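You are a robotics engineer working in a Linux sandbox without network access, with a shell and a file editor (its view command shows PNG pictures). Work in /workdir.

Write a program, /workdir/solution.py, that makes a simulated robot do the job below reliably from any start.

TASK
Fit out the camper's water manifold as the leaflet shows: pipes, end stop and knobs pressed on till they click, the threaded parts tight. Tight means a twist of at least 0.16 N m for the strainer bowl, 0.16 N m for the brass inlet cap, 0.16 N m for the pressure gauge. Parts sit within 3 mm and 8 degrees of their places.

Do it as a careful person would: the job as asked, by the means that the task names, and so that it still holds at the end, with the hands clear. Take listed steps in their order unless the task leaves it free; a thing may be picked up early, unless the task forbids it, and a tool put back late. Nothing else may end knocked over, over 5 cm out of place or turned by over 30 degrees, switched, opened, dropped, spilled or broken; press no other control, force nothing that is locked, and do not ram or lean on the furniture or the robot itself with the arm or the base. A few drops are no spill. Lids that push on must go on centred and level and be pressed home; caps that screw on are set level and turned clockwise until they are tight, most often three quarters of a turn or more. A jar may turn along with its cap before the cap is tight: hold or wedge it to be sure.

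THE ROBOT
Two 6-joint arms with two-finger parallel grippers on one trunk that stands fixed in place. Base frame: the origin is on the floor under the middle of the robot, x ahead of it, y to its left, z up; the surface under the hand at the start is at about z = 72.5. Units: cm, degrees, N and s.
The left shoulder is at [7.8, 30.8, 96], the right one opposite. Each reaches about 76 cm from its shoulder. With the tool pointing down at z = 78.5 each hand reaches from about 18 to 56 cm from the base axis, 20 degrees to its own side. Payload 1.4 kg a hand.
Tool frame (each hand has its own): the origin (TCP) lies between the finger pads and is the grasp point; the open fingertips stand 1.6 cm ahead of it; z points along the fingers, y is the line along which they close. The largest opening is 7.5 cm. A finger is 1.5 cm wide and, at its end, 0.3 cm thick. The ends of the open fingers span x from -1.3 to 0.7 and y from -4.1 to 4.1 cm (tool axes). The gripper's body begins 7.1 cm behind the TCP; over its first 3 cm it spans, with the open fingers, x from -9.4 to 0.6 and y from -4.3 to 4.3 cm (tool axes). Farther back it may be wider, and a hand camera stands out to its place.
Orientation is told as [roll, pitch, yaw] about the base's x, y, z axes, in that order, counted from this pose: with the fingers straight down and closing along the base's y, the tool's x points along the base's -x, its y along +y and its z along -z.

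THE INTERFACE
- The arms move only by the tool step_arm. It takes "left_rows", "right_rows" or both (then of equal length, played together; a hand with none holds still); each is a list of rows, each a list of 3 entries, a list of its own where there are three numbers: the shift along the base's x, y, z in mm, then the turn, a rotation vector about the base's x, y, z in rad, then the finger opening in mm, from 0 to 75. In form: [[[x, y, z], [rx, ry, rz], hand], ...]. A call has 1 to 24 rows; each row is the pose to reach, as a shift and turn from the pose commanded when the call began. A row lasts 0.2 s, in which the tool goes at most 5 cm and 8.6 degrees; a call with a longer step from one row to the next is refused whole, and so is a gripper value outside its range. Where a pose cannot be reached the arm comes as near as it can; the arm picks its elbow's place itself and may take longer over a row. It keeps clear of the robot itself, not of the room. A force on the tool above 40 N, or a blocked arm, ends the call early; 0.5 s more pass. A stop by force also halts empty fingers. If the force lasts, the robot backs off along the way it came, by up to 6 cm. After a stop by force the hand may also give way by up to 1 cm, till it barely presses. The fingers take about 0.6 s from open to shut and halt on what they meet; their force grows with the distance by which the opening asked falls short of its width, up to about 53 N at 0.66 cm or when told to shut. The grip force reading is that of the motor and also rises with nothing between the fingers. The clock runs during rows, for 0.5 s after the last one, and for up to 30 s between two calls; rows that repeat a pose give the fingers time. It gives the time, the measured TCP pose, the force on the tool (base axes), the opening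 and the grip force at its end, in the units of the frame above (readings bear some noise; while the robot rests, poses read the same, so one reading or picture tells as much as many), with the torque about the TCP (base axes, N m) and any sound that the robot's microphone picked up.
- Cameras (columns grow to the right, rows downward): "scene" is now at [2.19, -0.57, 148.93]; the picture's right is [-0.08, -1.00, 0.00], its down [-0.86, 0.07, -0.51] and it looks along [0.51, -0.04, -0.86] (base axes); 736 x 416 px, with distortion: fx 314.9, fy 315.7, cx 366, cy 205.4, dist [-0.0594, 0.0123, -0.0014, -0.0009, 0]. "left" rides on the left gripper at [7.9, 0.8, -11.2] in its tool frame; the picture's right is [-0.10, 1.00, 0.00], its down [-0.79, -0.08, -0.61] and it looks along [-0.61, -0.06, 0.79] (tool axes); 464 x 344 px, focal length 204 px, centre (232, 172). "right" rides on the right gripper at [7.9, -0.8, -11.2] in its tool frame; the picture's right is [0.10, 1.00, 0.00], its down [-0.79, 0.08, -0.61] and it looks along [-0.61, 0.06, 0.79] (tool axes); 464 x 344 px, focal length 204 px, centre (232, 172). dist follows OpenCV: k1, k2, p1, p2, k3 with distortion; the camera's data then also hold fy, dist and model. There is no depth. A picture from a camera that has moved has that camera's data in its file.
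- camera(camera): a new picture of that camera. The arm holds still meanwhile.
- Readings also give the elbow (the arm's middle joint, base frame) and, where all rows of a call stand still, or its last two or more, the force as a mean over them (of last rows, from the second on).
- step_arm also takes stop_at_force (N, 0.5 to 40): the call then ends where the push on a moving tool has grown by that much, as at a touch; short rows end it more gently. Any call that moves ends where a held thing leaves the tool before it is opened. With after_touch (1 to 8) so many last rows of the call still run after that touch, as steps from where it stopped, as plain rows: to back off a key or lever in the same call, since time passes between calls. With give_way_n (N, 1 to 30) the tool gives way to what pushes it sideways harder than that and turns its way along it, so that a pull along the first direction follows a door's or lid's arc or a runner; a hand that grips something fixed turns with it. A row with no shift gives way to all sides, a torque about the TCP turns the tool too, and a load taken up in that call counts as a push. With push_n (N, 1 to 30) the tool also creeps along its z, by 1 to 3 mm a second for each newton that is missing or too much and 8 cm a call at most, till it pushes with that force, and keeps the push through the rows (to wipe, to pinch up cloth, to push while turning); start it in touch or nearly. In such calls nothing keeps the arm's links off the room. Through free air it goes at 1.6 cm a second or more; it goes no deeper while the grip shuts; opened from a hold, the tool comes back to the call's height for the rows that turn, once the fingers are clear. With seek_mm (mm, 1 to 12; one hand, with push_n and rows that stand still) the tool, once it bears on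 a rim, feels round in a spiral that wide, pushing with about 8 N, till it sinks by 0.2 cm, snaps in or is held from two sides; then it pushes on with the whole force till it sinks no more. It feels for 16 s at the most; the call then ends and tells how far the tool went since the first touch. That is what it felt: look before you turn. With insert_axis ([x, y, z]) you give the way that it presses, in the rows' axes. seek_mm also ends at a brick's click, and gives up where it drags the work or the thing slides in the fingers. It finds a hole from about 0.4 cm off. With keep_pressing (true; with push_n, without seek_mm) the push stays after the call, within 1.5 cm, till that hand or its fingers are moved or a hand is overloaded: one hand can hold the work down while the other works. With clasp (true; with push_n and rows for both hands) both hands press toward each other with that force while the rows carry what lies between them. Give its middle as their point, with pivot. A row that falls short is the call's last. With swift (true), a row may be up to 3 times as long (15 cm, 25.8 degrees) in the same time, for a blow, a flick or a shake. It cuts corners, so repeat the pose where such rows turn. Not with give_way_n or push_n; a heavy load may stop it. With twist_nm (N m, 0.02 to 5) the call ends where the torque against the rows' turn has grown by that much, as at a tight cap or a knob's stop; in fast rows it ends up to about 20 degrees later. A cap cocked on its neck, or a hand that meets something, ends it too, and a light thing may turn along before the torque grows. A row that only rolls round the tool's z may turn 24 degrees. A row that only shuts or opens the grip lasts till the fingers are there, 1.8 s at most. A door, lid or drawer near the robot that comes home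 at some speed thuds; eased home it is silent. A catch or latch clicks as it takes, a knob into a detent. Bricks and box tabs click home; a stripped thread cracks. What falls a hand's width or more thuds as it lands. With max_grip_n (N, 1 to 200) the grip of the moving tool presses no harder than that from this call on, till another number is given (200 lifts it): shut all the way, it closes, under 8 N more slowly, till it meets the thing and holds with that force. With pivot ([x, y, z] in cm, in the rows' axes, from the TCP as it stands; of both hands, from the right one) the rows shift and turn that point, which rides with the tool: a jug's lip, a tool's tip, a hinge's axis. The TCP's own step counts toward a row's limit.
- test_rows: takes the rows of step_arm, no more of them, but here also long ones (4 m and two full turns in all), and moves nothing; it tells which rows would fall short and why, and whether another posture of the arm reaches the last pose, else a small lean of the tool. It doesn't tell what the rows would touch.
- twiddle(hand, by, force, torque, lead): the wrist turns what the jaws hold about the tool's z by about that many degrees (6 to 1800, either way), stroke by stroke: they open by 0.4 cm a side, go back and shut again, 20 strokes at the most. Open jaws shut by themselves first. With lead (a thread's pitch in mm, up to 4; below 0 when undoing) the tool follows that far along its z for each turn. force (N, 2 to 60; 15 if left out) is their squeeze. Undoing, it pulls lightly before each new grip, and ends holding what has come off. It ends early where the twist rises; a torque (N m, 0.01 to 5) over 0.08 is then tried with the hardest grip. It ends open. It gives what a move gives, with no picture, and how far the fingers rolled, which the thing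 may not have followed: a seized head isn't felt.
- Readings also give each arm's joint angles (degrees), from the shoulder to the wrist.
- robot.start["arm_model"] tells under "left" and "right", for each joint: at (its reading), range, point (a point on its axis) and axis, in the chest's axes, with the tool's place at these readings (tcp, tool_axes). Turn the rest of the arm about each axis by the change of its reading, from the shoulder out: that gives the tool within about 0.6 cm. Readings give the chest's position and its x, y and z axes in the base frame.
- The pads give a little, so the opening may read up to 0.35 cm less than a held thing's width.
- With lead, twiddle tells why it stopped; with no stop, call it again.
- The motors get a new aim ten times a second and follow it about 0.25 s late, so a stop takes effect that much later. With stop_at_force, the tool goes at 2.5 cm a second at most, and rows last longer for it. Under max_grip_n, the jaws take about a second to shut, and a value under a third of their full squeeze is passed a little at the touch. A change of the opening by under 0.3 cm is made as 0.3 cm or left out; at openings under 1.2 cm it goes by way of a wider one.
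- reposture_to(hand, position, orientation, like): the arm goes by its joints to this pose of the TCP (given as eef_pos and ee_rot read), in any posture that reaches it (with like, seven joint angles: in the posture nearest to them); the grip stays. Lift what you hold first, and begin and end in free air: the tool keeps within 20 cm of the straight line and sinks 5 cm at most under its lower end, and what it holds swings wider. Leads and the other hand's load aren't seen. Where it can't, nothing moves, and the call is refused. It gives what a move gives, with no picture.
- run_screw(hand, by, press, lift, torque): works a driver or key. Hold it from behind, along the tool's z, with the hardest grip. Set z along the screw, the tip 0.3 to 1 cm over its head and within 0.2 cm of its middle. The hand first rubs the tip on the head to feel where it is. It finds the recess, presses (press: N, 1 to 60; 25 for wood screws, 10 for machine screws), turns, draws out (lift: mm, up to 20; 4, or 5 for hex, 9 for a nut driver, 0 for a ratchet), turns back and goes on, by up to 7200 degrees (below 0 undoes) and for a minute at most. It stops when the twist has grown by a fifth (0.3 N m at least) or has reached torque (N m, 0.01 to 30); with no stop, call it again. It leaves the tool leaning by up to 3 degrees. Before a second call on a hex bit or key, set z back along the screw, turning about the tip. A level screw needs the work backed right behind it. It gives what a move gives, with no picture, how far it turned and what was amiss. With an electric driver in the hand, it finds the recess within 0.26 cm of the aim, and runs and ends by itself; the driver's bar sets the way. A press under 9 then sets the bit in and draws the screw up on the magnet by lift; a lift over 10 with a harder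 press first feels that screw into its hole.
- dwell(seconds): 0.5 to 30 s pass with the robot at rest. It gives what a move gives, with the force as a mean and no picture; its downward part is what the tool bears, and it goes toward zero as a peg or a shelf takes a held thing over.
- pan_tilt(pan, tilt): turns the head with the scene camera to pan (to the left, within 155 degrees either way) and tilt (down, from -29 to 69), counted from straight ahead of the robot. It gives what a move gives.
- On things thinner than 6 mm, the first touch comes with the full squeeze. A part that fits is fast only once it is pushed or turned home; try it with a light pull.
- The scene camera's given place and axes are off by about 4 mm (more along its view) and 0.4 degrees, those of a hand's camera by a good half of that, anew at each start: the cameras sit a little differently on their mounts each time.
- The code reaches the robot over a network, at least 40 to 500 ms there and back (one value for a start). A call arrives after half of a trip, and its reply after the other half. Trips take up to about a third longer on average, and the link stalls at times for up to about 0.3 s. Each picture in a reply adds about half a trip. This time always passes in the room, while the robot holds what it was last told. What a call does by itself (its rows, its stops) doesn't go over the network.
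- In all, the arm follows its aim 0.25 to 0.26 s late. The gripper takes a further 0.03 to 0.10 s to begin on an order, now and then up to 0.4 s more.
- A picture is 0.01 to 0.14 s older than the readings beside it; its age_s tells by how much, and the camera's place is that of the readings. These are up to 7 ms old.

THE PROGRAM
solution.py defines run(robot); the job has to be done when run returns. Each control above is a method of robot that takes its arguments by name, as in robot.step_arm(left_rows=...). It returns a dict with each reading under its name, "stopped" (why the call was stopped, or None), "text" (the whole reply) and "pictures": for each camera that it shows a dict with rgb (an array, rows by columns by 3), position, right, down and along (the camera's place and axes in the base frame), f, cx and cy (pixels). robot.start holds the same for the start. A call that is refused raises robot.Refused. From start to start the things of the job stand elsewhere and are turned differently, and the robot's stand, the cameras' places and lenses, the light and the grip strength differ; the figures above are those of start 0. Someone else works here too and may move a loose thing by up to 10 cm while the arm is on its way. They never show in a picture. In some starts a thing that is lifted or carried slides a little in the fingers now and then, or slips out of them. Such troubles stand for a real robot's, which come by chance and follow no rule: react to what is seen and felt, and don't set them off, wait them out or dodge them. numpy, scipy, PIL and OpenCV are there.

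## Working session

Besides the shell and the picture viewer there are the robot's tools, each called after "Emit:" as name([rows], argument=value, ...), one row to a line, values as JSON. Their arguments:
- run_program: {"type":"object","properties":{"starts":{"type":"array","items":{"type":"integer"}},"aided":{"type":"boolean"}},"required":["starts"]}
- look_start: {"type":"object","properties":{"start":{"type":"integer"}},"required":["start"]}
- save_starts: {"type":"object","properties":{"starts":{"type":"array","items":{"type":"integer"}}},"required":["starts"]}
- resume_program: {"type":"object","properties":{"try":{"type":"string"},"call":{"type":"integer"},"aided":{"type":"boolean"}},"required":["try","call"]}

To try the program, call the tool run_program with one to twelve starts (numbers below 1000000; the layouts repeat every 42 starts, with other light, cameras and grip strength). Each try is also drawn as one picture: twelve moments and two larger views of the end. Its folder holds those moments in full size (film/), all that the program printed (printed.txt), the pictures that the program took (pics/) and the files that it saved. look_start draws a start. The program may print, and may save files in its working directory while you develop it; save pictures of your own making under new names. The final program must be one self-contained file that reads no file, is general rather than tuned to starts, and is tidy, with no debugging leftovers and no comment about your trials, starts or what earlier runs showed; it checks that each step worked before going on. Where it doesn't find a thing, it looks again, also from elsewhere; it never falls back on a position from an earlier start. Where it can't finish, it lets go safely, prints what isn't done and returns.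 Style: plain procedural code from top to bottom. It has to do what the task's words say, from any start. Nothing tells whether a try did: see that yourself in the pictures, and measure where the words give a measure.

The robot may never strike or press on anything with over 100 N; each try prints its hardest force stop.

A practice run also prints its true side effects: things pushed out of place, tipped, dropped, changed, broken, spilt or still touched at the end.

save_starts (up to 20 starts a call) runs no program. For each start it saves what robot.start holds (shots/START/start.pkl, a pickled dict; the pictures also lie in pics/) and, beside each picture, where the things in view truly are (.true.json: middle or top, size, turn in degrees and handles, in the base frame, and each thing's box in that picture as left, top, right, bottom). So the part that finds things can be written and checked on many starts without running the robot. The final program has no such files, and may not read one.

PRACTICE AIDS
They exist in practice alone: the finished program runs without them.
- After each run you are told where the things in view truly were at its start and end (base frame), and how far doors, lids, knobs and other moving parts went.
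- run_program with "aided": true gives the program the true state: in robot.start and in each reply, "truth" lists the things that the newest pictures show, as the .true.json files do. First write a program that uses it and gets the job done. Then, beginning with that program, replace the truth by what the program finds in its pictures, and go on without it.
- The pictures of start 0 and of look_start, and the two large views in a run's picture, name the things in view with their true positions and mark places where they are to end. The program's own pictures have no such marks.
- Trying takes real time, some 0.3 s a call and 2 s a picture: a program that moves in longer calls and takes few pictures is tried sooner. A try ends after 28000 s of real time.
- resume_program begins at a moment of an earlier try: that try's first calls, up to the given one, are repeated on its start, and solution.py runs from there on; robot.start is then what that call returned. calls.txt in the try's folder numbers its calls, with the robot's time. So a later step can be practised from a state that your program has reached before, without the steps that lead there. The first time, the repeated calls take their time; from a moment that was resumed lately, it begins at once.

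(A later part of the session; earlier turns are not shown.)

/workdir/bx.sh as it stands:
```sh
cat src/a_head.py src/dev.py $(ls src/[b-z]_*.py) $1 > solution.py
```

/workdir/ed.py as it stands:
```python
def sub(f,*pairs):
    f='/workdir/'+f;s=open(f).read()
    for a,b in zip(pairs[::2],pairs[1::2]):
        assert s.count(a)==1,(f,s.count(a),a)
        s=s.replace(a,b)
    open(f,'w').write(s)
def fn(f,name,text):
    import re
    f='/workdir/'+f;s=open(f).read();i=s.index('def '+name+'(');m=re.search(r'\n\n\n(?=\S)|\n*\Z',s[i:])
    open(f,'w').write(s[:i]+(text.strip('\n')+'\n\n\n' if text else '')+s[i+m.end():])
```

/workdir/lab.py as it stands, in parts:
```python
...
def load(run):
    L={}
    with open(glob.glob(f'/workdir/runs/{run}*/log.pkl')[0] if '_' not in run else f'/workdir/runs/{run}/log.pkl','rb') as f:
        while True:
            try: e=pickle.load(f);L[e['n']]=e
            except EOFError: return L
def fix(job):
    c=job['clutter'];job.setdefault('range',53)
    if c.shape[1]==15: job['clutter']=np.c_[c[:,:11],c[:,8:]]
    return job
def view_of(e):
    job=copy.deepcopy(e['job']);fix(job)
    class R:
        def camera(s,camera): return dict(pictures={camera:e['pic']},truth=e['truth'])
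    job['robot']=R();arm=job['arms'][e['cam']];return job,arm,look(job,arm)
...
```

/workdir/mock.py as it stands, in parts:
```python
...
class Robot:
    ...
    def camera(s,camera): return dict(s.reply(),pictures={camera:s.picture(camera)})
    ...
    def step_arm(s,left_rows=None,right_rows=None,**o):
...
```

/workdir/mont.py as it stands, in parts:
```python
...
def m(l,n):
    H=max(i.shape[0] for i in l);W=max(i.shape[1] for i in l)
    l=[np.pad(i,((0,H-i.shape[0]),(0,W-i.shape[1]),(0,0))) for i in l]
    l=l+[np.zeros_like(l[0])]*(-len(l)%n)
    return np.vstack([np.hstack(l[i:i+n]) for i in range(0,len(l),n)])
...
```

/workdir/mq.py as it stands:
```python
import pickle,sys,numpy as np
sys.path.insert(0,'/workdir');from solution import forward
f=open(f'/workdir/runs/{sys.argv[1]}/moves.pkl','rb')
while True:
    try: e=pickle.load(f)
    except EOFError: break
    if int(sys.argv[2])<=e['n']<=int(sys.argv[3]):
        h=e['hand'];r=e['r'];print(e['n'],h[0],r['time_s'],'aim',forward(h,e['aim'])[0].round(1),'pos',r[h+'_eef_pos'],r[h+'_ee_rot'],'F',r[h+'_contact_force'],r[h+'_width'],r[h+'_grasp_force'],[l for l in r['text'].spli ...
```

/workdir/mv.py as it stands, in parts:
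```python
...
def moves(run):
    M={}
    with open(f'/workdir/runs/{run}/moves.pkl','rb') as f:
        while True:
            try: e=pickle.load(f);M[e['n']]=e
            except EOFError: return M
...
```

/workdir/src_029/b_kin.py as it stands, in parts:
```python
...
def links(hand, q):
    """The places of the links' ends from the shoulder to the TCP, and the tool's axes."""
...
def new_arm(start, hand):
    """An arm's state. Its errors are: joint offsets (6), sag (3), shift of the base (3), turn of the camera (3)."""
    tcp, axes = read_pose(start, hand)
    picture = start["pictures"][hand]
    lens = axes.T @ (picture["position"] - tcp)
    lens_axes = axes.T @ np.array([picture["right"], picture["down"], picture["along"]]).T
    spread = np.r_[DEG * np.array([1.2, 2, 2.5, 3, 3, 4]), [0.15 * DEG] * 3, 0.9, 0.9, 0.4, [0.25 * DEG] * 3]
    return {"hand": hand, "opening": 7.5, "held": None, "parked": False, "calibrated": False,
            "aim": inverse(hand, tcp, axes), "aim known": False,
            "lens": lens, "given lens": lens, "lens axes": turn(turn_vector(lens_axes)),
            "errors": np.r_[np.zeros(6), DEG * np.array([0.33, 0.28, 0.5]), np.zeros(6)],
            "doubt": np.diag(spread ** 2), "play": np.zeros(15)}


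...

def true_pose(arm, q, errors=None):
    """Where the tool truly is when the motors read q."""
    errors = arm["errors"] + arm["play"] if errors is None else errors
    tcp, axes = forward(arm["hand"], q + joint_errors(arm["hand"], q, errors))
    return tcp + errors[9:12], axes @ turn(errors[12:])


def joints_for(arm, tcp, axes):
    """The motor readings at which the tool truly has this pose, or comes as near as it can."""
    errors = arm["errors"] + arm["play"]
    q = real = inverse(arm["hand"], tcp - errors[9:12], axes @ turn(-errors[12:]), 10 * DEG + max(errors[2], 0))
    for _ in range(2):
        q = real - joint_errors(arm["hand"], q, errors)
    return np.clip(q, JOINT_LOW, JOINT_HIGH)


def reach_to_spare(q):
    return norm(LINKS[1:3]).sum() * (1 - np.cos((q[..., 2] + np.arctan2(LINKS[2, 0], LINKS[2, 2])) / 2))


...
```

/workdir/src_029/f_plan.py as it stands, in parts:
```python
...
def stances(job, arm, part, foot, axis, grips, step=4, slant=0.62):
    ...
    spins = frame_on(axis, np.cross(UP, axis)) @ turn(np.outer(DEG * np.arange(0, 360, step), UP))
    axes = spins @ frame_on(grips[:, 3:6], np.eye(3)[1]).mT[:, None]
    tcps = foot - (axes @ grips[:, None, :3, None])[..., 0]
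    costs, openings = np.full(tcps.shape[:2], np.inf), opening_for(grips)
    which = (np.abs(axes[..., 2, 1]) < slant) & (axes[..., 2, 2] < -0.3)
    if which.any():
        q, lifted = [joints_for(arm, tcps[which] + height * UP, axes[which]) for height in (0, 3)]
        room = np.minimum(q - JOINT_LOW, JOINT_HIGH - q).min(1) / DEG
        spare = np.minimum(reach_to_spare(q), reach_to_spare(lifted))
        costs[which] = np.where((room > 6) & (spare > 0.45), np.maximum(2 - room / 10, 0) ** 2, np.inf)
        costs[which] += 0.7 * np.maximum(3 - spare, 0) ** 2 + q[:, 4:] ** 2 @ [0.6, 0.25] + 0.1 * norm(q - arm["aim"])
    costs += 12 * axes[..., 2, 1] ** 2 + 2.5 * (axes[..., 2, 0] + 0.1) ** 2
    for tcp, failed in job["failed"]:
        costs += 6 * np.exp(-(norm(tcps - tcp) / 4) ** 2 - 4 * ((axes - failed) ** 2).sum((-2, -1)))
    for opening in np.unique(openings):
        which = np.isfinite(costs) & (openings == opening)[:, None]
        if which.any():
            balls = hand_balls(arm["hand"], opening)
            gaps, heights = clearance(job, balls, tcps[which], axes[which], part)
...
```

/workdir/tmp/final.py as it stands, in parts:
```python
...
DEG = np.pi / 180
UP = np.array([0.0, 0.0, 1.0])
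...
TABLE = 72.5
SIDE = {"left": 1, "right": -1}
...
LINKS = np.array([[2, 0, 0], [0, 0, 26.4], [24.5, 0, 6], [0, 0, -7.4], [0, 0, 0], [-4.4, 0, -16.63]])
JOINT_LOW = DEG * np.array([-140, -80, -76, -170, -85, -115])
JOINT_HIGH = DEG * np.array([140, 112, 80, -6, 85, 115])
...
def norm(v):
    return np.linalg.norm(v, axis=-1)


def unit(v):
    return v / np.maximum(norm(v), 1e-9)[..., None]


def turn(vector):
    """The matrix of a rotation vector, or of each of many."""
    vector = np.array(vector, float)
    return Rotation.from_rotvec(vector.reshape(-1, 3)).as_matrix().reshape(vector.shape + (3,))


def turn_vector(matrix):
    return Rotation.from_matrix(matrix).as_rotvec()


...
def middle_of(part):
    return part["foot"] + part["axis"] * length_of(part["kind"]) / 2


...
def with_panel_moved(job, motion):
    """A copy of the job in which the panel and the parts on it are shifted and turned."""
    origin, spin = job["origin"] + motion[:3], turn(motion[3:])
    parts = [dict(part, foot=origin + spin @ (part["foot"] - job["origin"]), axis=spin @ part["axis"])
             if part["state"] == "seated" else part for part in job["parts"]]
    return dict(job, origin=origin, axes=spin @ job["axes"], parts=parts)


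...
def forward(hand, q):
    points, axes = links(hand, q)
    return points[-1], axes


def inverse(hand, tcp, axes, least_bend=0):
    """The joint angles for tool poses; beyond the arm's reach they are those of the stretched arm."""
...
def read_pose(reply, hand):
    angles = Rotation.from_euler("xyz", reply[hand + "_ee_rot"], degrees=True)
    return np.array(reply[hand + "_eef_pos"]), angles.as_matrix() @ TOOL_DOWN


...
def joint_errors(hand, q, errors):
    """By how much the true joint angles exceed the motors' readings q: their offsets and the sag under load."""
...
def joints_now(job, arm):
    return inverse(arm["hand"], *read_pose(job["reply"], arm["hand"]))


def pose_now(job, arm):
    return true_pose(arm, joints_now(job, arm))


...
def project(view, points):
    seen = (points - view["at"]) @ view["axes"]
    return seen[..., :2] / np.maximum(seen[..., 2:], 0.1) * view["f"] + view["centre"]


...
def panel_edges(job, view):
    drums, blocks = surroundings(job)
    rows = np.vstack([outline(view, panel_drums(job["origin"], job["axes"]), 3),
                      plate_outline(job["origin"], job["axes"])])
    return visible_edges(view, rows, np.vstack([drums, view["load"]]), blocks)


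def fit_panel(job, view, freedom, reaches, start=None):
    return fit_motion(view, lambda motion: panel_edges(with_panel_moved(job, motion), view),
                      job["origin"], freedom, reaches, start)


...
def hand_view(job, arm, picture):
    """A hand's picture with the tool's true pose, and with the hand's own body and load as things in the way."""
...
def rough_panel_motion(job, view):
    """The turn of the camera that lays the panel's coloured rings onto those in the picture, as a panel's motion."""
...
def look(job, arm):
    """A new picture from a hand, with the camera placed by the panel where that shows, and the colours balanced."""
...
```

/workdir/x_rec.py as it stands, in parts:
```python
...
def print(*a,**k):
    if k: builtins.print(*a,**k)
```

View /workdir/tmp/a.png

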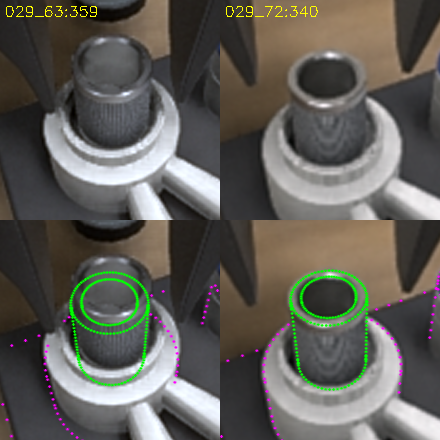

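```bash
cd /workdir; sed -i "s/'left_','right_',/'left','right',/" mq.py; python - <<'EOF'
import pickle,sys,numpy as np
sys.path.insert(0,'/workdir');from solution import *
for run,a,b in (('029_start63',349,366),('029_start72',328,342)):
    f=open(f'/workdir/runs/{run}/moves.pkl','rb')
    while True:
        try: e=pickle.load(f)
        except EOFError: break
        if a<=e['n']<=b:
            h=e['hand'];r=e['r'];q=inverse(h,*read_pose(r,h));print(e['n'],(e['aim']/DEG).round(0),'q-aim',((q-e['aim'])/DEG).round(1),r[h+'_contact_force'],r[h+'_moment'])
    print()
EOF
```

```text
349 [-18.  64. -48. -23.  -1.  -0.] q-aim [-0.2 -0.1 -0.2 -0.1  0.1  0.1] [-6.6, 2.3, -0.9] [0.0, 0.0, -0.02]
351 [-19.  71. -60. -16.  -0.   0.] q-aim [ 0.2 -0.6  0.6 -0.8 -0.1 -0.1] [2.5, -0.9, 1.0] [0.01, 0.03, -0.01]
352 [-19.  71. -60. -16.  -0.   0.] q-aim [ 0.2 -1.2  1.9 -1.7 -0.2 -0.2] [-5.3, 1.4, -1.3] [0.0, -0.03, -0.01]
353 [-19.  70. -57. -17.  -0.   0.] q-aim [ 0.  -0.3  0.3 -1.5  0.  -0.2] [-6.6, 2.5, -1.0] [-0.04, -0.07, -0.06]
354 [-19.  68. -52. -21.  -0.   0.] q-aim [ 0.1 -0.6  1.1 -1.6 -0.1 -0.3] [-6.1, 2.3, -0.2] [-0.02, -0.04, 0.01]
355 [-19.  72. -57. -19.  -0.  -0.] q-aim [-0.1 -0.9 -0.6  0.1  0.1 -0. ] [1.3, -1.1, 4.0] [-0.06, -0.07, -0.02]
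356 [-19.  71. -57. -19.  -0.   0.] q-aim [ 0.  -0.2 -0.2  0.   0.1 -0.1] [-6.7, 2.3, -0.7] [-0.01, -0.05, -0.03]
357 [-19.  71. -57. -19.  -0.   0.] q-aim [ 0.  -0.4  0.2 -0.2  0.1 -0.1] [-5.4, 1.2, 0.5] [0.03, -0.04, 0.01]
358 [-19.  72. -67. -10.  -0.   0.] q-aim [ 0.1  0.4  2.  -6.2  0.1 -0.1] [-28.0, 9.2, -6.3] [-0.19, -0.59, 0.0]
360 [-18.  54. -33. -37.  -1.  -0.] q-aim [-0.2  3.4  2.4 -5.9  0.4  0.2] [4.6, -2.2, -0.5] [0.0, 0.03, 0.01]
361 [-18.  54. -33. -37.  -1.  -0.] q-aim [-0.   2.9  2.5 -5.8 -0.   0. ] [1.3, -0.4, -0.6] [-0.01, 0.02, 0.02]
362 [-18.  54. -33. -37.  -1.  -0.] q-aim [-0.1  3.1  2.6 -5.5 -0.   0. ] [-4.1, 0.7, -1.4] [-0.04, 0.0, 0.01]
363 [-18.  54. -33. -37.  -1.  -0.] q-aim [ 0.  -0.1 -0.4 -0.   0.1 -0. ] [-5.9, 1.9, -1.4] [0.02, -0.05, 0.0]
365 [-18.  52. -23. -46.  -1.  -0.] q-aim [ 0.   0.7 -0.6  0.4 -0.   0.2] [3.7, -1.1, -0.6] [-0.01, 0.04, 0.0]
366 [-18.  52. -23. -46.  -1.  -0.] q-aim [ 0.1  0.2 -0.5  0.7 -0.1 -0. ] [-1.3, -0.2, 0.0] [-0.01, 0.01, -0.04]

328 [-17.  61. -43. -26.  -0.  -0.] q-aim [ 0.1  0.2 -0.3  0.2  0.1  0. ] [-1.9, 0.5, 0.8] [0.02, -0.02, 0.04]
330 [-17.  66. -51. -22.   0.   0.] q-aim [-0.1  0.1 -0.3  0.2  0.1  0.1] [3.3, -0.1, -0.2] [0.04, 0.06, -0.01]
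332 [-17.  71. -59. -17.   1.   0.] q-aim [ 0.2 -1.2  0.1 -1.  -0.  -0. ] [-6.4, 1.8, 0.5] [-0.01, -0.08, 0.05]
333 [-17.  71. -59. -17.   1.   0.] q-aim [-0.   0.  -0.6  0.6  0.1 -0. ] [-3.7, 1.1, -0.4] [-0.01, -0.01, 0.0]
334 [-17.  72. -60. -17.   1.   0.] q-aim [-0.1 -0.1 -0.1 -1.4 -0.1 -0.1] [-6.2, 2.6, -0.3] [-0.01, -0.02, -0.03]
335 [-17.  68. -51. -22.   1.   0.] q-aim [-0.  -1.2  2.2 -2.7 -0.1 -0. ] [-6.5, 3.1, -0.5] [0.0, 0.0, -0.04]
336 [-17.  72. -56. -20.   1.   0.] q-aim [-0.  -2.7  3.3 -2.3 -0.  -0.1] [-5.7, 2.3, 1.7] [-0.03, -0.08, -0.04]
337 [-17.  71. -56. -20.   1.   0.] q-aim [ 0.  -1.2  1.7 -2.3 -0.  -0.1] [-1.2, -0.5, 0.3] [-0.05, -0.07, 0.03]
338 [-17.  71. -56. -20.   1.   0.] q-aim [ 0.1 -0.2 -0.4 -0.  -0.2 -0.1] [0.2, 1.5, 0.2] [0.0, 0.02, -0.01]
339 [-17.  71. -65. -11.   1.   0.] q-aim [ 0.1 -0.8  0.8 -1.2 -0.  -0.1] [0.4, 0.5, 0.1] [-0.01, 0.0, -0.01]
341 [ -4.  61. -36. -43.  -1.  -1.] q-aim [-0.2 -2.1  2.8 -2.   0.1  0.2] [-6.5, 0.7, -0.2] [-0.05, -0.06, 0.0]
342 [ -4.  57. -39. -37.  -1.  -1.] q-aim [-0.1  1.  -0.6  0.3 -0.  -0. ] [3.2, 0.0, -1.5] [0.04, 0.04, -0.05]
```

```bash
cd /workdir; ls runs/029_start63; grep -n "1086.8\|1083.4" -A3 runs/029_start63/calls.txt | cut -c1-250 | head; cat > tmp/q1.py <<'EOF'
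import pickle,sys,glob,numpy as np
sys.path.insert(0,'/workdir');from solution import *
def rd(p):
    f=open(p,'rb')
    while True:
        try: yield pickle.load(f)
        except EOFError: return
for run in sorted(glob.glob('/workdir/runs/02[389]_start*')):
    out=[]
    for e in rd(run+'/log.pkl'):
        if e['cam']=='scene': continue
        h=e['cam'];a=e['job']['arms'][h];r=e['job']['reply'];t,ax=read_pose(r,h);d=np.array(e['pic']['position'])-t-ax@a['given lens']
        if norm(d)>.45: out.append(f"[{e['n']}] {d.round(1)} el{inverse(h,t,ax)[2]/DEG:.0f}")
    M=[(e['n'],e['aim'][2]/DEG,norm(np.array(e['r'][e['hand']+'_contact_force'])[:2])) for e in rd(run+'/moves.pkl')]
    print(run[-11:],*out[:5],len(out),'| aims<-62:',[(n,round(q),round(f)) for n,q,f in M if q<-62][:6])
EOF
python tmp/q1.py | cut -c1-260
```

```text
calls.txt
film
film.png
log.pkl
moves.pkl
out.txt
pics
printed.txt
solution.py
359:359 1083.4 s step_arm
360:360 1086.8 s step_arm
361-361 1087.1 s camera
362-362 1092.9 s step_arm
363-363 1097.5 s step_arm
/023_start0 0 | aims<-62: []
/023_start2 0 | aims<-62: []
023_start22 0 | aims<-62: []
023_start27 0 | aims<-62: []
/023_start3 0 | aims<-62: []
023_start37 0 | aims<-62: [(32, -64, 4)]
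/023_start6 0 | aims<-62: []
/023_start7 0 | aims<-62: []
028_start11 0 | aims<-62: []
028_start12 0 | aims<-62: []
028_start13 0 | aims<-62: []
028_start14 0 | aims<-62: []
028_start15 0 | aims<-62: []
028_start16 0 | aims<-62: []
028_start18 0 | aims<-62: [(21, -67, 4), (35, -67, 1)]
028_start19 0 | aims<-62: []
028_start33 0 | aims<-62: [(646, -65, 1)]
/028_start9 0 | aims<-62: []
029_start62 0 | aims<-62: []
029_start63 [359] [-0.2 -0.  -0.9] el-65 1 | aims<-62: [(358, -67, 29)]
029_start65 0 | aims<-62: []
029_start66 0 | aims<-62: []
029_start67 0 | aims<-62: []
029_start68 0 | aims<-62: []
029_start70 0 | aims<-62: []
029_start71 0 | aims<-62: [(28, -63, 5), (29, -63, 4)]
029_start72 0 | aims<-62: [(339, -65, 1)]
029_start73 0 | aims<-62: []
029_start74 0 | aims<-62: []
029_start76 0 | aims<-62: []
```

```bash
cd /workdir; grep -n " 981.5" -B1 -A2 runs/029_start72/calls.txt; cat > solution.py <<'EOF'
def run(robot):
    def show(r):
        print(r.get('time_s'),r.get('left_eef_pos'),r.get('left_ee_rot'),r.get('left_contact_force'),r.get('left_joint angles'),[l[:200] for l in r['text'].split('\n') if l and not l.startswith(('left','right','chest','head','time'))])
    show(robot.start)
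    for _ in range(3):
        r=robot.camera(camera='left');print(r['pictures']['left']['position'],r['pictures']['left'].get('age_s'));show(r)
    for _ in range(3): show(robot.dwell(seconds=.5))
    show(robot.step_arm(left_rows=[[[0,0,0],[0,0,0],42]]*2))
    raise RuntimeError('probe only')
EOF
```

```text
339-339 978.2 s step_arm
340:340 981.5 s step_arm
341-341 981.7 s camera
342-342 988.2 s step_arm
```

Emit:
resume_program(try="029_start72", call=341, aided=true)

```text
start 72: the program crashed; ended at 988 s after 7 calls; force stops 0; side effects: none; picture: runs/030_start72/film.png
truly, at the start (base frame, cm): strainer screen middle [29.9, 29.1, 74.3], turned -115.0 degrees; blue pipe middle [37.9, -21.7, 76.3], turned -110.0 degrees; blue valve knob middle [32.2, 17.9, 73.6], turned -86.0 degrees; blue pipe middle [42.9, -23.5, 76.3], turned -110.0 degrees; blue valve knob middle [49.8, 32.7, 73.6], turned -150.0 degrees; red pipe middle [35.7, -27.9, 76.3], turned -110.0 degrees; red valve knob middle [45.6, 23.7, 73.6], turned -80.0 degrees; red pipe middle [40.7, -29.7, 76.3], turned -110.0 degrees; red valve knob middle [37.8, 34.6, 73.6], turned -80.0 degrees; strainer bowl middle [58.3, 26.3, 74.7], turned 38.0 degrees; brass inlet cap middle [35.6, -11.6, 73.2], turned 90.0 degrees; pressure gauge middle [61.3, -23.2, 74.2], turned -72.0 degrees; parts board middle [41.8, -26.6, 73.5], turned -110.0 degrees; manifold panel middle [49.4, 3.0, 75.4], turned -90.0 degrees
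truly, at the end (base frame, cm): strainer screen middle [52.8, 14.8, 78.5], turned -105.0 degrees; blue pipe middle [53.3, 3.8, 79.4], turned -90.0 degrees; blue valve knob middle [45.5, 8.5, 78.4], turned -117.0 degrees; blue pipe middle [53.3, 8.5, 79.4], turned -82.0 degrees; blue valve knob middle [45.5, 3.8, 78.4], turned 153.0 degrees; red pipe middle [53.3, -5.6, 79.4], turned -87.0 degrees; red valve knob middle [45.5, -0.9, 78.4], turned -119.0 degrees; red pipe middle [53.3, -0.9, 79.4], turned -76.0 degrees; red valve knob middle [45.5, -5.6, 78.4], turned -127.0 degrees; end stop middle [53.3, -10.5, 78.0], turned -167.0 degrees; strainer bowl middle [58.3, 26.3, 74.7], turned 38.0 degrees; brass inlet cap middle [35.6, -11.6, 73.2], turned 90.0 degrees; pressure gauge middle [61.3, -23.2, 74.2], turned -72.0 degrees; manifold panel middle [49.3, 3.0, 75.4], turned -90.0 degrees; leaflet middle [78.1, 12.9, 85.8], turned -98.0 degrees; pump head middle [37.5, -60.0, 75.0], turned -90.0 degrees
981.7 [54.12, 15.28, 83.72] [0.6, -6.6, -17.1] [1.5, -0.9, 1.2] [17.2, 70.8, 0.0, 25.3, 77.4, 90.6, 0.1] ['taken']
[45.48 18.62 93.83] 0.029
None None None None None ['taken']
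[45.48 18.63 93.83] 0.016
None None None None None ['taken']
[45.48 18.63 93.83] 0.026
None None None None None ['taken']
983.9 [54.02, 15.3, 83.61] [0.6, -6.3, -17.1] [3.7, -0.4, 0.1] [17.2, 70.8, 0.0, 25.5, 77.4, 90.6, 0.1] []
985.2 [54.01, 15.31, 83.6] [0.6, -6.3, -17.1] [2.3, -1.2, 0.2] [17.2, 70.8, 0.0, 25.5, 77.4, 90.6, 0.1] []
986.4 [54.01, 15.31, 83.6] [0.6, -6.3, -17.1] [1.7, -0.9, 0.6] [17.2, 70.8, 0.0, 25.6, 77.4, 90.6, 0.1] []
987.6 [54.0, 15.31, 83.59] [0.6, -6.3, -17.1] [2.8, -0.2, 1.2] [17.2, 70.8, 0.0, 25.6, 77.4, 90.6, 0.1] []
Traceback (most recent call last):
  File "solution.py", line 9, in run
    raise RuntimeError('probe only')
RuntimeError: probe only
```

```bash
cd /workdir; sh bx.sh; cat > tmp/q2.py <<'EOF'
import sys;sys.path.insert(0,'/workdir')
from lab import *
L=load('029_start72')
for n in (315,329,331,340,347):
    e=L[n];job=fix(copy.deepcopy(e['job']));arm=job['arms'][e['cam']];arm['play']*=0
    v=hand_view(job,arm,e['pic']);print(n,'q',(v['joints']/DEG).round(1),'reply q',(joints_now(job,arm)/DEG).round(1),job['reply']['left_joint angles'],'tool',v['tool'][0],pose_now(job,arm)[0],'origin',job['origin'],e['pic'].get('age_s'))
    print('   err',(arm['errors'][:9]/DEG),joint_errors('left',v['joints'],arm['errors'])/DEG)
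    F=np.diag([2,2,2,.1,.1,.1]);a,_,s,p=fit_panel(job,v,F,(8,6,4,3,2),np.linalg.solve(F,rough_panel_motion(job,v)) if n==340 else None);m=F@a
    print('   free',round(s,2),len(p),m[:3],m[3:]/DEG,'at tcp',m[:3]+np.cross(m[3:],v['tool'][0]-job['origin']))
EOF
python tmp/q2.py
```

```text
315 q [-28.4  57.5 -35.9 -20.4  -2.9 -24.8] reply q [-28.4  57.4 -35.8 -20.5  -2.9 -24.8] [28.4, 57.4, 0.0, 54.2, 69.5, 87.1, -24.8] tool [45.37  8.68 82.91] [45.38  8.71 82.92] origin [49.34  3.07 72.5 ] 0.031
   err [-0.53 -1.79  0.36 -7.31 -0.08  0.23  0.09  0.23  0.42] [-0.53 -0.76  1.39 -7.3  -0.08  0.23]
   free 0.94 270 [0.02 0.03 0.05] [0.07 0.02 0.01] at tcp [0.02 0.01 0.05]
329 q [-17.2  60.9 -43.7 -25.5  -0.   -0.1] reply q [-17.2  60.9 -43.6 -25.6  -0.   -0. ] [17.2, 60.9, 0.0, 46.3, 64.5, 89.9, -0.1] tool [52.92 14.9  83.42] [52.94 14.95 83.43] origin [49.34  3.08 72.5 ] 0.018
   err [-0.52 -1.76  0.35 -7.32 -0.1   0.22  0.09  0.22  0.42] [-0.52 -0.69  1.43 -7.22 -0.1   0.22]
   free 0.95 376 [ 0.41  0.03 -0.03] [0.29 0.02 0.18] at tcp [ 0.38 -0.01  0.03]
331 q [-17.3  66.6 -52.1 -21.    0.3   0.1] reply q [-17.4  66.3 -51.6 -21.3   0.3   0.2] [17.3, 66.4, 0.0, 38.2, 68.8, 90.3, 0.1] tool [53.2  14.9  82.21] [53.17 14.84 82.25] origin [49.35  3.08 72.5 ] 0.022
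   err [-0.   -1.24 -1.08 -6.83 -0.13 -0.36  0.08  0.31  0.46] [-0.   -0.31  0.41 -6.74 -0.13 -0.36]
   free 0.93 368 [0.73 0.03 0.05] [ 0.22 -0.05  0.15] at tcp [0.69 0.   0.1 ]
340 q [-17.2  70.8 -64.7 -12.6   0.6   0.1] reply q [-17.2  70.7 -64.6 -12.7   0.6   0.1] [17.2, 70.8, 0.0, 25.3, 77.3, 90.6, 0.1] tool [53.44 15.03 84.1 ] [53.47 15.09 84.14] origin [49.35  3.08 72.5 ] 0.029
   err [ 0.49 -0.59 -2.71 -6.13 -0.15 -0.93  0.07  0.39  0.49] [ 0.49  0.2  -0.88 -6.04 -0.15 -0.93]
   free 0.95 368 [ 1.91 -0.25  0.43] [0.3  0.22 0.18] at tcp [ 1.92 -0.3   0.48]
347 q [ -7.3  63.7 -40.7 -37.   19.9  42.4] reply q [ -7.4  63.6 -40.5 -37.1  19.8  42.5] [7.4, 63.6, 0.0, 49.4, 53.0, 109.8, 42.5] tool [58.37 26.46 80.34] [58.35 26.32 80.36] origin [49.29  3.28 72.5 ] 0.02
   err [ 0.56 -0.55 -3.08 -6.18 -0.06 -0.99  0.1   0.37  0.54] [ 0.56  0.57 -1.24 -5.97 -0.06 -0.99]
   free 0.5 2 [-0.18 -0.   -0.12] [ 0.09  0.1  -0.13] at tcp [-0.12 -0.03 -0.1 ]
```

```bash
cd /workdir; ls runs/030_start72/pics | tail -5; cat > tmp/q3.py <<'EOF'
import sys,glob;sys.path.insert(0,'/workdir')
from lab import *
L=load('029_start72');ims=[]
for n in (329,331,340):
    e=L[n];job=fix(copy.deepcopy(e['job']));arm=job['arms'][e['cam']];arm['play']*=0
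    print(n,arm['errors'][9:12],arm['errors'][12:]/DEG,np.sqrt(np.diag(arm['doubt']))[:6]/DEG,e['pic']['position'],[t['centre'] for t in e['truth'] if t['name'] in('strainer screen','manifold panel')])
    for errs in (L[329]['job']['arms']['left']['errors'],):
        a2=dict(arm,errors=errs);v=hand_view(job,a2,e['pic']);F=np.diag([2,2,2,.1,.1,.1]);a,_,s,p=fit_panel(job,v,F,(8,6,4,3,2),np.linalg.solve(F,rough_panel_motion(job,v)));m=F@a;print('  with first errors',v['tool'][0],round(s,2),m[:3],m[3:]/DEG)
    v=hand_view(job,arm,e['pic']);im=e['pic']['rgb'][...,::-1].copy()
    for p in project(v,panel_edges(job,v)[0]): cv2.circle(im,tuple(int(x) for x in p.round()),0,(0,255,0))
    ims.append(im)
ims.append(cv2.imread(sorted(glob.glob('/workdir/runs/030_start72/pics/*left.png'))[-1]))
cv2.imwrite('tmp/a.png',np.vstack([np.hstack(ims[:2]),np.hstack(ims[2:])]))
EOF
python tmp/q3.py
```

```text
390_left.png
391_left.json
391_left.png
392_left.json
392_left.png
329 [-2.54  0.77  0.53] [-0.17 -0.28  0.11] [0.25 0.69 0.77 0.45 0.2  0.34] [44.32 18.97 92.78] [[52.7, 14.7, 81.6], [49.3, 3.0, 75.4]]
  with first errors [52.92 14.9  83.42] 0.95 [ 0.41  0.03 -0.03] [0.3  0.02 0.18]
331 [-3.01  0.47  0.38] [ 0.   -0.15  0.04] [0.19 0.66 0.65 0.43 0.19 0.29] [45.02 18.69 91.96] [[52.6, 14.8, 80.3], [49.3, 3.0, 75.4]]
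  with first errors [53.39 14.76 82.21] 0.93 [ 0.92 -0.1   0.04] [ 0.3  -0.05  0.17]
340 [-3.51  0.18  0.23] [ 0.16 -0.07 -0.04] [0.17 0.64 0.59 0.41 0.19 0.27] [45.5  18.6  93.87] [[52.8, 14.8, 78.5], [49.3, 3.0, 75.4]]
  with first errors [53.97 14.71 84.13] 0.95 [ 2.45 -0.55  0.43] [0.43 0.21 0.23]
```

View /workdir/tmp/a.png

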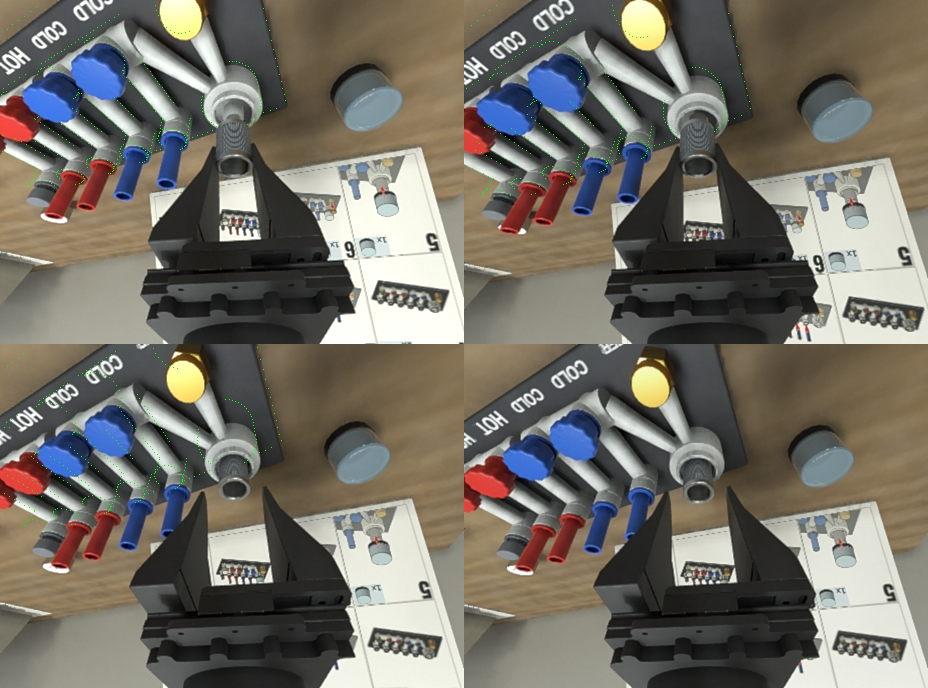

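```bash
cd /workdir; cat > tmp/q4.py <<'EOF'
import sys,glob;sys.path.insert(0,'/workdir')
from lab import *
import solution as S
S.trace=lambda *a:0
def true_panel(e,job):
    T=e['truth'] or [];A=[];B=[]
    for p in job['parts']:
        if 'seat' in p and p['done'] and p['kind']!='screen':
            c=middle_of(p);t=min(T,key=lambda t:norm(np.array(t['centre'])-c)+9*(t['size'][0]>6)+9*('screen' in t['name']))
            if norm(np.array(t['centre'])-c)<2: A.append(p['seat'][1:]);B.append(t['centre'][:2])
    if len(A)<2: return None
    A=np.array(A)@[1,1j];B=np.array(B)@[1,1j]
    if np.ptp(A.imag)<9: return None
    yaw=np.angle(((B-B.mean())*np.conj(A-A.mean())).sum());o=B.mean()-A.mean()*np.exp(1j*yaw)
    return np.array([o.real,o.imag,TABLE]),turn(UP*yaw)
for run in sys.argv[1:]:
    L=load(run);ks=sorted(L);out=[]
    for n,n2 in zip(ks,ks[1:]):
        e=L[n]
        if e['cam']=='scene' or not e['truth']: continue
        tp=true_panel(e,e['job'])
        if tp is None: continue
        job,arm,v=view_of(e)
        if not v['anchored']: continue
        F=np.diag([1,1,1,.05,.05,.05]);a,I,s,p=fit_panel(job,v,F,(3,2,2));m=F@a
        if len(p)<150: continue
        j2=with_panel_moved(job,m);R=tp[1]@j2['axes'].T;tcp,ax=v['tool']
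        out.append((n,e['cam'],v['joints'],tp[0]+R@(tcp-j2['origin']),R@ax,len(p)))
    pickle.dump(out,open(f'/workdir/tmp/tp_{run}.pkl','wb'))
EOF
sed -i "s/job.setdefault('range',53)/job.setdefault('range',53);[a.setdefault('calibrated',a.get('known')) for a in job['arms'].values()]/" lab.py
export OMP_NUM_THREADS=1; time ( python tmp/q4.py $(cd runs; ls -d 029_*) & python tmp/q4.py $(cd runs; ls -d 028_*); wait )
cat > tmp/q5.py <<'EOF'
import sys,pickle;sys.path.insert(0,'/workdir')
from solution import *
last=0
for n,h,q,t,R,k in pickle.load(open(f'/workdir/tmp/tp_{sys.argv[1]}.pkl','rb')):
    if h!=sys.argv[2] or norm(q-last)<.1: continue
    last=q;rt,rR=forward(h,q);Y=turn(UP*q[0]);print(n,(q/DEG).round(),'dp',((t-rt)@Y).round(2),'dr',(turn_vector(R@rR.T)@Y/DEG).round(1))
EOF
python tmp/q5.py 029_start72 left
```

```text
213 [-40.  59. -37. -39.  -0.  -1.] dp [ 0.19 -1.67  0.93] dr [ 0.1 -6.8 -0.4]
233 [ -9.  40.   6. -55.  -0.  -0.] dp [-0.15 -0.47  0.75] dr [-0.2 -7.  -0.3]
243 [-36.  62. -44. -26.  -4. -13.] dp [ 0.01 -1.51  0.49] dr [-0.  -6.8 -0.3]
272 [-32.  59. -38. -25.  -4. -21.] dp [ 0.09 -1.38  0.42] dr [ 0.  -6.8 -0.3]
298 [-28.  58. -34. -23.  -3. -25.] dp [ 0.08 -1.23  0.21] dr [-0.2 -7.  -0.5]
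329 [-17.  61. -44. -26.  -0.  -0.] dp [-0.42 -0.78  0.51] dr [-0.3 -6.9 -0.6]
331 [-17.  67. -52. -21.   0.   0.] dp [-0.89 -0.81  0.34] dr [-0.3 -6.8 -0.6]
340 [-17.  71. -65. -13.   1.   0.] dp [-2.54 -0.77 -0.07] dr [-0.3 -7.1 -0.4]
358 [-18.  44. -19. -45.   8.  15.] dp [-0.12 -0.87  1.12] dr [-0.4 -6.6 -0.5]
361 [-18.  44. -13. -52.   8.  15.] dp [-0.15 -0.78  1.24] dr [-0.3 -6.7 -0.4]
364 [-19.  46. -10. -58.   9.  15.] dp [-0.16 -0.78  1.32] dr [-0.3 -6.7 -0.4]
371 [-17.  44. -13. -52.  -2.  -4.] dp [-0.2  -0.7   1.24] dr [-0.2 -6.8 -0.4]
377 [-20.  61. -38. -26.  23.  65.] dp [-0.25 -1.07  0.57] dr [-0.5 -6.6 -0.4]
471 [-20.  59. -38. -25.  21.  60.] dp [-0.28 -1.02  0.56] dr [-0.5 -6.6 -0.3]
622 [-20.  42.  -5. -45.   3.  11.] dp [ 0.06 -0.9   0.63] dr [-0.3 -7.1 -0.6]
632 [-20.  41.  -8. -39.  -2.  -9.] dp [ 0.04 -0.9   0.5 ] dr [-0.2 -7.1 -0.5]
635 [-20.  47. -13. -27.  13.  86.] dp [ 0.05 -1.06  0.42] dr [-0.5 -6.9 -0.3]
647 [-19.  49. -11. -32.  13.  86.] dp [ 0.08 -0.93  0.46] dr [-0.5 -6.9 -0.3]
real	3m4.609s
user	5m22.856s
sys	0m4.658s
```

```bash
cd /workdir; cat > tmp/q6.py <<'EOF'
import sys,pickle,glob;sys.path.insert(0,'/workdir')
from solution import *
from scipy.optimize import least_squares
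def jac(h,q):
    t,R=forward(h,q);J=[]
    for k in range(6):
        t2,R2=forward(h,q+1e-5*np.eye(6)[k]);J.append(np.c_[(t2-t)/100,turn_vector(R2@R.mT)]*1e5)
    return np.stack(J,-1)
def model(h,q,J,x,kind,lam=.01):
    dq=joint_errors(h,q,x[:9])
    if kind=='base': t,R=forward(h,q+dq);t=t+x[9:12]*50
    else:
        e=J[...,3:]@x[9:12];e[:,:3]=0
        if kind=='cart': t,R=forward(h,q+dq);R=turn(e[:,3:])@R
        else: t,R=forward(h,q+dq+(J.mT@np.linalg.solve(J@J.mT+lam**2*np.eye(6),e[...,None]))[...,0])
    return t+R@x[15:18],R@turn(x[12:15])
sd=np.r_[[2*DEG]*6,[.3*DEG]*3,[3*DEG]*3,[.3*DEG]*3,[.15]*3];mu=np.r_[np.zeros(6),DEG*np.array([.33,.28,.5]),np.zeros(9)]
def fit(h,D,kind,lam=.01):
    q,t,R=[np.array([d[k] for d in D]) for k in (2,3,4)];J=jac(h,q);w=1/np.sqrt((norm(q[:,None]-q)<.1).sum(1))[:,None]
    def res(x):
        a,b=model(h,q,J,x,kind,lam);return np.r_[(w*np.c_[(a-t)/.07,turn_vector(b@R.mT)/.003]).ravel(),(x-mu)/sd]
    r=least_squares(res,mu,x_scale=sd);e=r.fun[:-18].reshape(-1,6);return r.x,np.sqrt((e[:,:3]**2).sum()/(w**2).sum())*.7,np.sqrt((e[:,3:]**2).sum()/(w**2).sum())*.172
if __name__=='__main__':
  tot=[]
  for f in sorted(glob.glob('/workdir/tmp/tp_*.pkl')):
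    for h in SIDE:
        D=[d for d in pickle.load(open(f,'rb')) if d[1]==h]
        if len(D)<8: continue
        F=[fit(h,D,*k) for k in (('base',),('cart',),('lin',.005),('lin',.01),('lin',.02))];tot.append([r[1] for r in F]+list(F[3][0][:12]/DEG))
        if abs(F[3][0][9])>3.5*DEG: print(f[-11:-4],h[0],'minel',round(min(d[2][2] for d in D)/DEG),np.array([r[1] for r in F]),(F[3][0][:12]/DEG).round(1))
  tot=np.array(tot);print(len(tot),tot.mean(0));print(tot.std(0));print(np.sort(tot[:,14]).round(1))
EOF
python tmp/q6.py
```

```text
start72 l minel -65 [3.9  5.94 3.62 3.59 5.57] [-1.  -4.3  4.8 -1.4 -1.  -0.2  0.3 -0.7  1.1 -5.7  0.6  0.8]
43 [ 0.81  1.64  1.62  1.63  1.69 -0.12 -0.36 -0.66  0.14  0.14 -0.03  0.06  0.09  0.38  0.39 -0.61  0.46]
[0.51 1.08 0.95 0.95 1.09 0.68 2.03 2.08 1.41 1.27 1.47 0.1  0.23 0.23 1.5  1.1  1.32]
[-5.7 -2.6 -1.3 -1.1 -1.1 -1.  -0.9 -0.6 -0.6 -0.4 -0.3 -0.2 -0.2 -0.1 -0.   0.1  0.1  0.2  0.4  0.4  0.4  0.6  0.6  0.7  0.7  0.7  0.8  0.8  0.9  1.   1.1  1.1  1.2  1.4  1.4  1.4  1.7  1.9  2.2
  2.2  2.7  2.7  3.3]
```

```bash
cd /workdir; cat > tmp/q7.py <<'EOF'
import sys;sys.path.insert(0,'/workdir/tmp')
import q6
from q6 import *
def model(h,q,J,x,kind,lam=.01):
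    dq=joint_errors(h,q,x[:9]);e=np.r_[x[9:12]*.5,0,0,0]
    if kind=='base': t,R=forward(h,q+dq);t=t+x[9:12]*50
    else:
        if kind=='off': J=jac(h,q+dq)
        step=lambda J:(J.mT@np.linalg.solve(J@J.mT+lam**2*np.eye(6),e[:,None]))[...,0]
        qq=q+dq+step(J)
        if kind=='true':
            for _ in range(8): qq=(qq+q+dq+step(jac(h,qq)))/2
        t,R=forward(h,qq)
    return t+R@x[15:18],R@turn(x[12:15])
q6.model=model
if __name__=='__main__':
  tot=[];K=(('base',),('lin',.003),('lin',.01),('lin',.02),('lin',.03),('off',.01),('off',.02),('true',.02))
  for f in sorted(glob.glob('/workdir/tmp/tp_*.pkl')):
    for h in SIDE:
        D=[d for d in pickle.load(open(f,'rb')) if d[1]==h]
        if len(D)<8: continue
        F=[fit(h,D,*k) for k in K];x=F[2][0];tot.append([r[1] for r in F]+list(x[:9]/DEG)+list(x[9:12]*50))
        if abs(x[9]*50)>1.1 or F[0][1]>1: print(f[-11:-4],h[0],'minel',round(min(d[2][2] for d in D)/DEG),np.array([r[1] for r in F]),(x[:9]/DEG).round(1),x[9:12]*50)
  tot=np.array(tot);print(len(tot),tot.mean(0));print(tot.std(0));print(np.sort(tot[:,-3]).round(1))
EOF
python tmp/q7.py
```

```text
start12 l minel -46 [0.78 0.59 0.59 0.61 0.69 0.59 0.63 0.79] [-0.2 -1.2  0.6  3.4 -1.  -0.8  0.1  0.1  0.3] [ 1.97  0.28 -0.12]
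start12 r minel -45 [1.12 0.92 0.91 0.89 0.9  0.86 0.84 1.16] [-0.  -1.6  0.9  4.3 -1.6  2.3  0.1  0.   0.8] [2.19 0.47 0.18]
start14 l minel -43 [0.76 0.73 0.73 0.74 0.78 0.73 0.75 0.77] [-0.1 -0.8  0.3  2.3  0.4 -1.   0.   0.2  0.4] [ 1.41 -0.13  0.07]
start16 l minel -45 [0.71 0.7  0.69 0.69 0.72 0.69 0.69 0.69] [-0.2 -1.6  0.7  2.3 -0.2 -0.2  0.1  0.1  0.3] [ 1.41  0.2  -0.08]
start62 r minel -42 [0.55 0.59 0.61 0.69 0.85 0.64 0.74 0.58] [ 0.8 -0.2 -0.3  3.7 -1.6 -0.8  0.   0.2  0.6] [ 1.93  0.04 -0.01]
start63 l minel -48 [0.85 0.81 0.82 0.85 0.94 0.84 0.89 0.81] [-0.1 -1.2  0.6  2.6  0.8  1.1  0.1  0.2  0.2] [ 1.79 -0.08  0.02]
start63 r minel -42 [0.98 1.03 1.03 1.05 1.08 1.02 1.04 0.96] [-0.4 -1.2  0.7  3.2  1.3  0.9  0.2 -0.2  0.5] [ 1.34 -0.25 -0.23]
start65 l minel -32 [0.58 0.57 0.57 0.57 0.57 0.57 0.57 0.59] [-0.5 -0.4 -0.1  2.3  1.2  4.9  0.   0.1  0.4] [1.25 0.18 0.09]
start67 l minel -52 [0.92 0.75 0.76 0.81 0.92 0.78 0.83 0.92] [ 0.5 -0.6 -0.   3.6 -1.2  0.5  0.   0.2  0.2] [ 1.94  0.07 -0.14]
start68 r minel -37 [0.53 0.52 0.52 0.54 0.58 0.52 0.53 0.62] [ 0.1 -0.5 -0.6 -3.2 -0.9  0.7  0.1  0.1  0.4] [-1.45  0.3   0.28]
start71 l minel -49 [1.2  1.18 1.19 1.21 1.24 1.19 1.21 1.24] [ 0.3 -1.9  1.2 -0.7 -1.7  2.   0.2 -0.2  0.5] [-0.13  0.57 -0.21]
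start72 l minel -65 [3.9  1.46 0.82 3.2  6.6  0.78 3.82 6.17] [-0.2 -1.6  0.4 -7.3 -0.3 -0.3  0.1  0.1  0.3] [-2.55  0.15  0.58]
start74 l minel -45 [1.18 1.26 1.25 1.23 1.24 1.23 1.2  1.24] [-0.2 -2.1  0.6 -5.4  1.7 -2.4  0.2  0.   0.7] [-1.9  -0.45  0.22]
43 [ 0.81  0.74  0.73  0.79  0.89  0.73  0.81  0.87  0.03 -1.14  0.21  0.21 -0.5   0.29  0.08  0.11  0.4   0.42  0.13  0.08]
[0.51 0.21 0.17 0.41 0.9  0.17 0.49 0.84 0.46 0.64 0.44 2.33 1.49 2.18 0.04 0.09 0.13 0.99 0.3  0.22]
[-2.5 -1.9 -1.4 -0.8 -0.5 -0.4 -0.3 -0.3 -0.3 -0.3 -0.1 -0.1 -0.  -0.   0.   0.   0.   0.1  0.4  0.4  0.4  0.6  0.6  0.7  0.7  0.8  0.8  0.8  0.9  0.9  0.9  1.   1.   1.   1.3  1.3  1.4  1.4  1.8
  1.9  1.9  2.   2.2]
```

```bash
cd /workdir; cat > tmp/e1.py <<'EOF'
import sys,re; sys.path.insert(0,'/workdir')
from ed import *
fn('src/b_kin.py','reach_to_spare','''
def reach_to_spare(arm, q):
    """How much farther the arm can truly stretch when its motors read q."""
    return (shortening(q) - norm(arm["errors"][9:11]) / 2) ** 2 / shortening(q)
''')
fn('src/b_kin.py','joint_errors','''
def shortening(q):
    """By how much the elbow's bend shortens the arm."""
    return norm(LINKS[1:3]).sum() * (1 - np.cos((q[..., 2] + np.arctan2(LINKS[2, 0], LINKS[2, 2])) / 2))


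def deviations(hand, q, errors):
    """By how much the true joint angles exceed the motors' readings q, and how far the tool is shifted besides.

    The joints have offsets and sag under load. A nearly stretched arm falls short, the more the larger its shift.
    """
    points, shift = links(hand, q)[0], errors[9:12]
    out = np.moveaxis(points[..., 0] * np.cos(q[..., 0]) + points[..., 1] * np.sin(q[..., 0]), 0, -1)
    weights = np.triu([[0, 0.103, 0.054, 0.108, 0, 0.02]] * 3)
    torques = out @ weights.T - out[..., :3] * weights.sum(1) + 0.13
    along = unit(points[2] - points[0])
    shortfall = (along @ shift) ** 2 / (4 * shortening(q) + 0.5)
    return errors[:6] + (errors[6:9] * torques) @ np.eye(3, 6, 1), shift - shortfall[..., None] * along
''')
fn('src/b_kin.py','true_pose','''
def true_pose(arm, q, errors=None):
    """Where the tool truly is when the motors read q."""
    errors = arm["errors"] + arm["play"] if errors is None else errors
    offsets, shift = deviations(arm["hand"], q, errors)
    tcp, axes = forward(arm["hand"], q + offsets)
    return tcp + shift, axes @ turn(errors[12:])
''')
fn('src/b_kin.py','joints_for','''
def joints_for(arm, tcp, axes):
    """The motor readings at which the tool truly has this pose, or comes as near as it can."""
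    hand, errors = arm["hand"], arm["errors"] + arm["play"]
    axes, least_bend = axes @ turn(-errors[12:]), np.sqrt((norm(errors[9:11]) + 0.4) / 13)
    q = inverse(hand, tcp - errors[9:12], axes, least_bend)
    for _ in range(3):
        offsets, shift = deviations(hand, q, errors)
        q = inverse(hand, tcp - shift, axes, least_bend + offsets[..., 2]) - offsets
    return np.clip(q, JOINT_LOW, JOINT_HIGH)
''')
sub('src/b_kin.py','[0.33, 0.28, 0.5]','[0.15, 0.2, 0.45]','shift of the base (3)','shift of the tool (3)')
sub('src/f_plan.py','reach_to_spare(q), reach_to_spare(lifted)','reach_to_spare(arm, q), reach_to_spare(arm, lifted)','0.7 * np.maximum(3 - spare, 0) ** 2 + q[:, 4:] ** 2 @ [0.6, 0.25] + 0.1 * norm(q - arm["aim"])','np.maximum(3.6 - spare, 0) ** 2 / 2 + q[:, 4:] ** 2 @ [0.6, 0.25] + norm(q - arm["aim"]) / 10')
EOF
python tmp/e1.py; python fin.py; cp solution.py tmp/old_solution.py; sh bx.sh
cat > tmp/q8.py <<'EOF'
# replays the filter over a run's pictures, with old and new arm model: jump of the tool's pose at each anchored look
import sys,copy,importlib;sys.path[:0]=['/workdir','/workdir/tmp']
from lab import load,fix,np
for run in sys.argv[1:]:
  L=load(run);line=run
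  for name in ('old_solution','solution'):
    S=importlib.import_module(name);S.trace=lambda *a:0;S.take_picture=lambda job,cam:job['pic'];st={};J=[];E=[]
    for n,e in L.items():
        if e['cam']=='scene': continue
        job=fix(copy.deepcopy(e['job']));job['pic']=e['pic'];arm=job['arms'][e['cam']]
        if e['cam'] in st: arm.update(st[e['cam']])
        elif name=='solution': arm['errors'][6:9]=S.DEG*np.array([.15,.2,.45])
        arm['play']=np.zeros(15);t0=S.hand_view(job,arm,e['pic'])['tool'][0];v=S.look(job,arm);st[e['cam']]={k:arm[k] for k in('errors','doubt')}
        if v['anchored'] and arm['calibrated']: J.append(10*S.norm(v['tool'][0]-t0-job['origin']+e['job']['origin']) if e['job']['drift']<.1 else 10*S.norm(v['tool'][0]-t0))
    J=np.array(J);line+=f" | n {len(J)} rms {np.sqrt((J**2).mean()):.2f} top {np.sort(J)[-3:].round(1)} s {[round(float(st[h]['errors'][9]),1) for h in st]}"
  print(line,flush=True)
EOF
export OMP_NUM_THREADS=1; python tmp/q8.py 029_start72 029_start63 028_start12 028_start33 & python tmp/q8.py 029_start67 029_start74 028_start13 029_start71; wait
```

```text
unused set()
run UNDEFINED {'setback'}
1787 lines
029_start72 | n 90 rms 1.48 top [3.8 3.9 6.2] s [-3.6, -0.5] | n 90 rms 1.17 top [2.7 3.  5.2] s [-2.6, -0.5]
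029_start67 | n 87 rms 1.26 top [2.9 5.5 5.5] s [2.1, 0.4] | n 88 rms 1.13 top [2.9 4.8 5.1] s [2.3, 0.5]
029_start74 | n 92 rms 1.22 top [3.1 3.9 4. ] s [-1.3, 1.7] | n 92 rms 1.21 top [3.4 3.9 3.9] s [-1.2, 1.8]
029_start63 | n 99 rms 1.22 top [2.8 4.9 5.3] s [1.4, 1.0] | n 100 rms 1.42 top [3.7 5.5 8.4] s [1.9, 1.0]
028_start13 | n 97 rms 0.86 top [2.  2.3 2.8] s [0.7, 0.6] | n 97 rms 0.82 top [2.  2.2 2.9] s [0.7, 0.6]
028_start12 | n 87 rms 1.15 top [3.  3.3 4. ] s [1.9, 1.9] | n 88 rms 1.06 top [2.9 2.9 3.1] s [2.2, 2.3]
029_start71 | n 88 rms 1.43 top [3.2 3.9 4.3] s [0.1, 0.1] | n 88 rms 1.40 top [3.1 3.1 5. ] s [0.1, 0.1]
028_start33 | n 98 rms 1.20 top [3.5 3.9 4.1] s [-0.5, -0.4] | n 98 rms 1.15 top [3.5 3.8 4. ] s [-0.5, -0.4]
```

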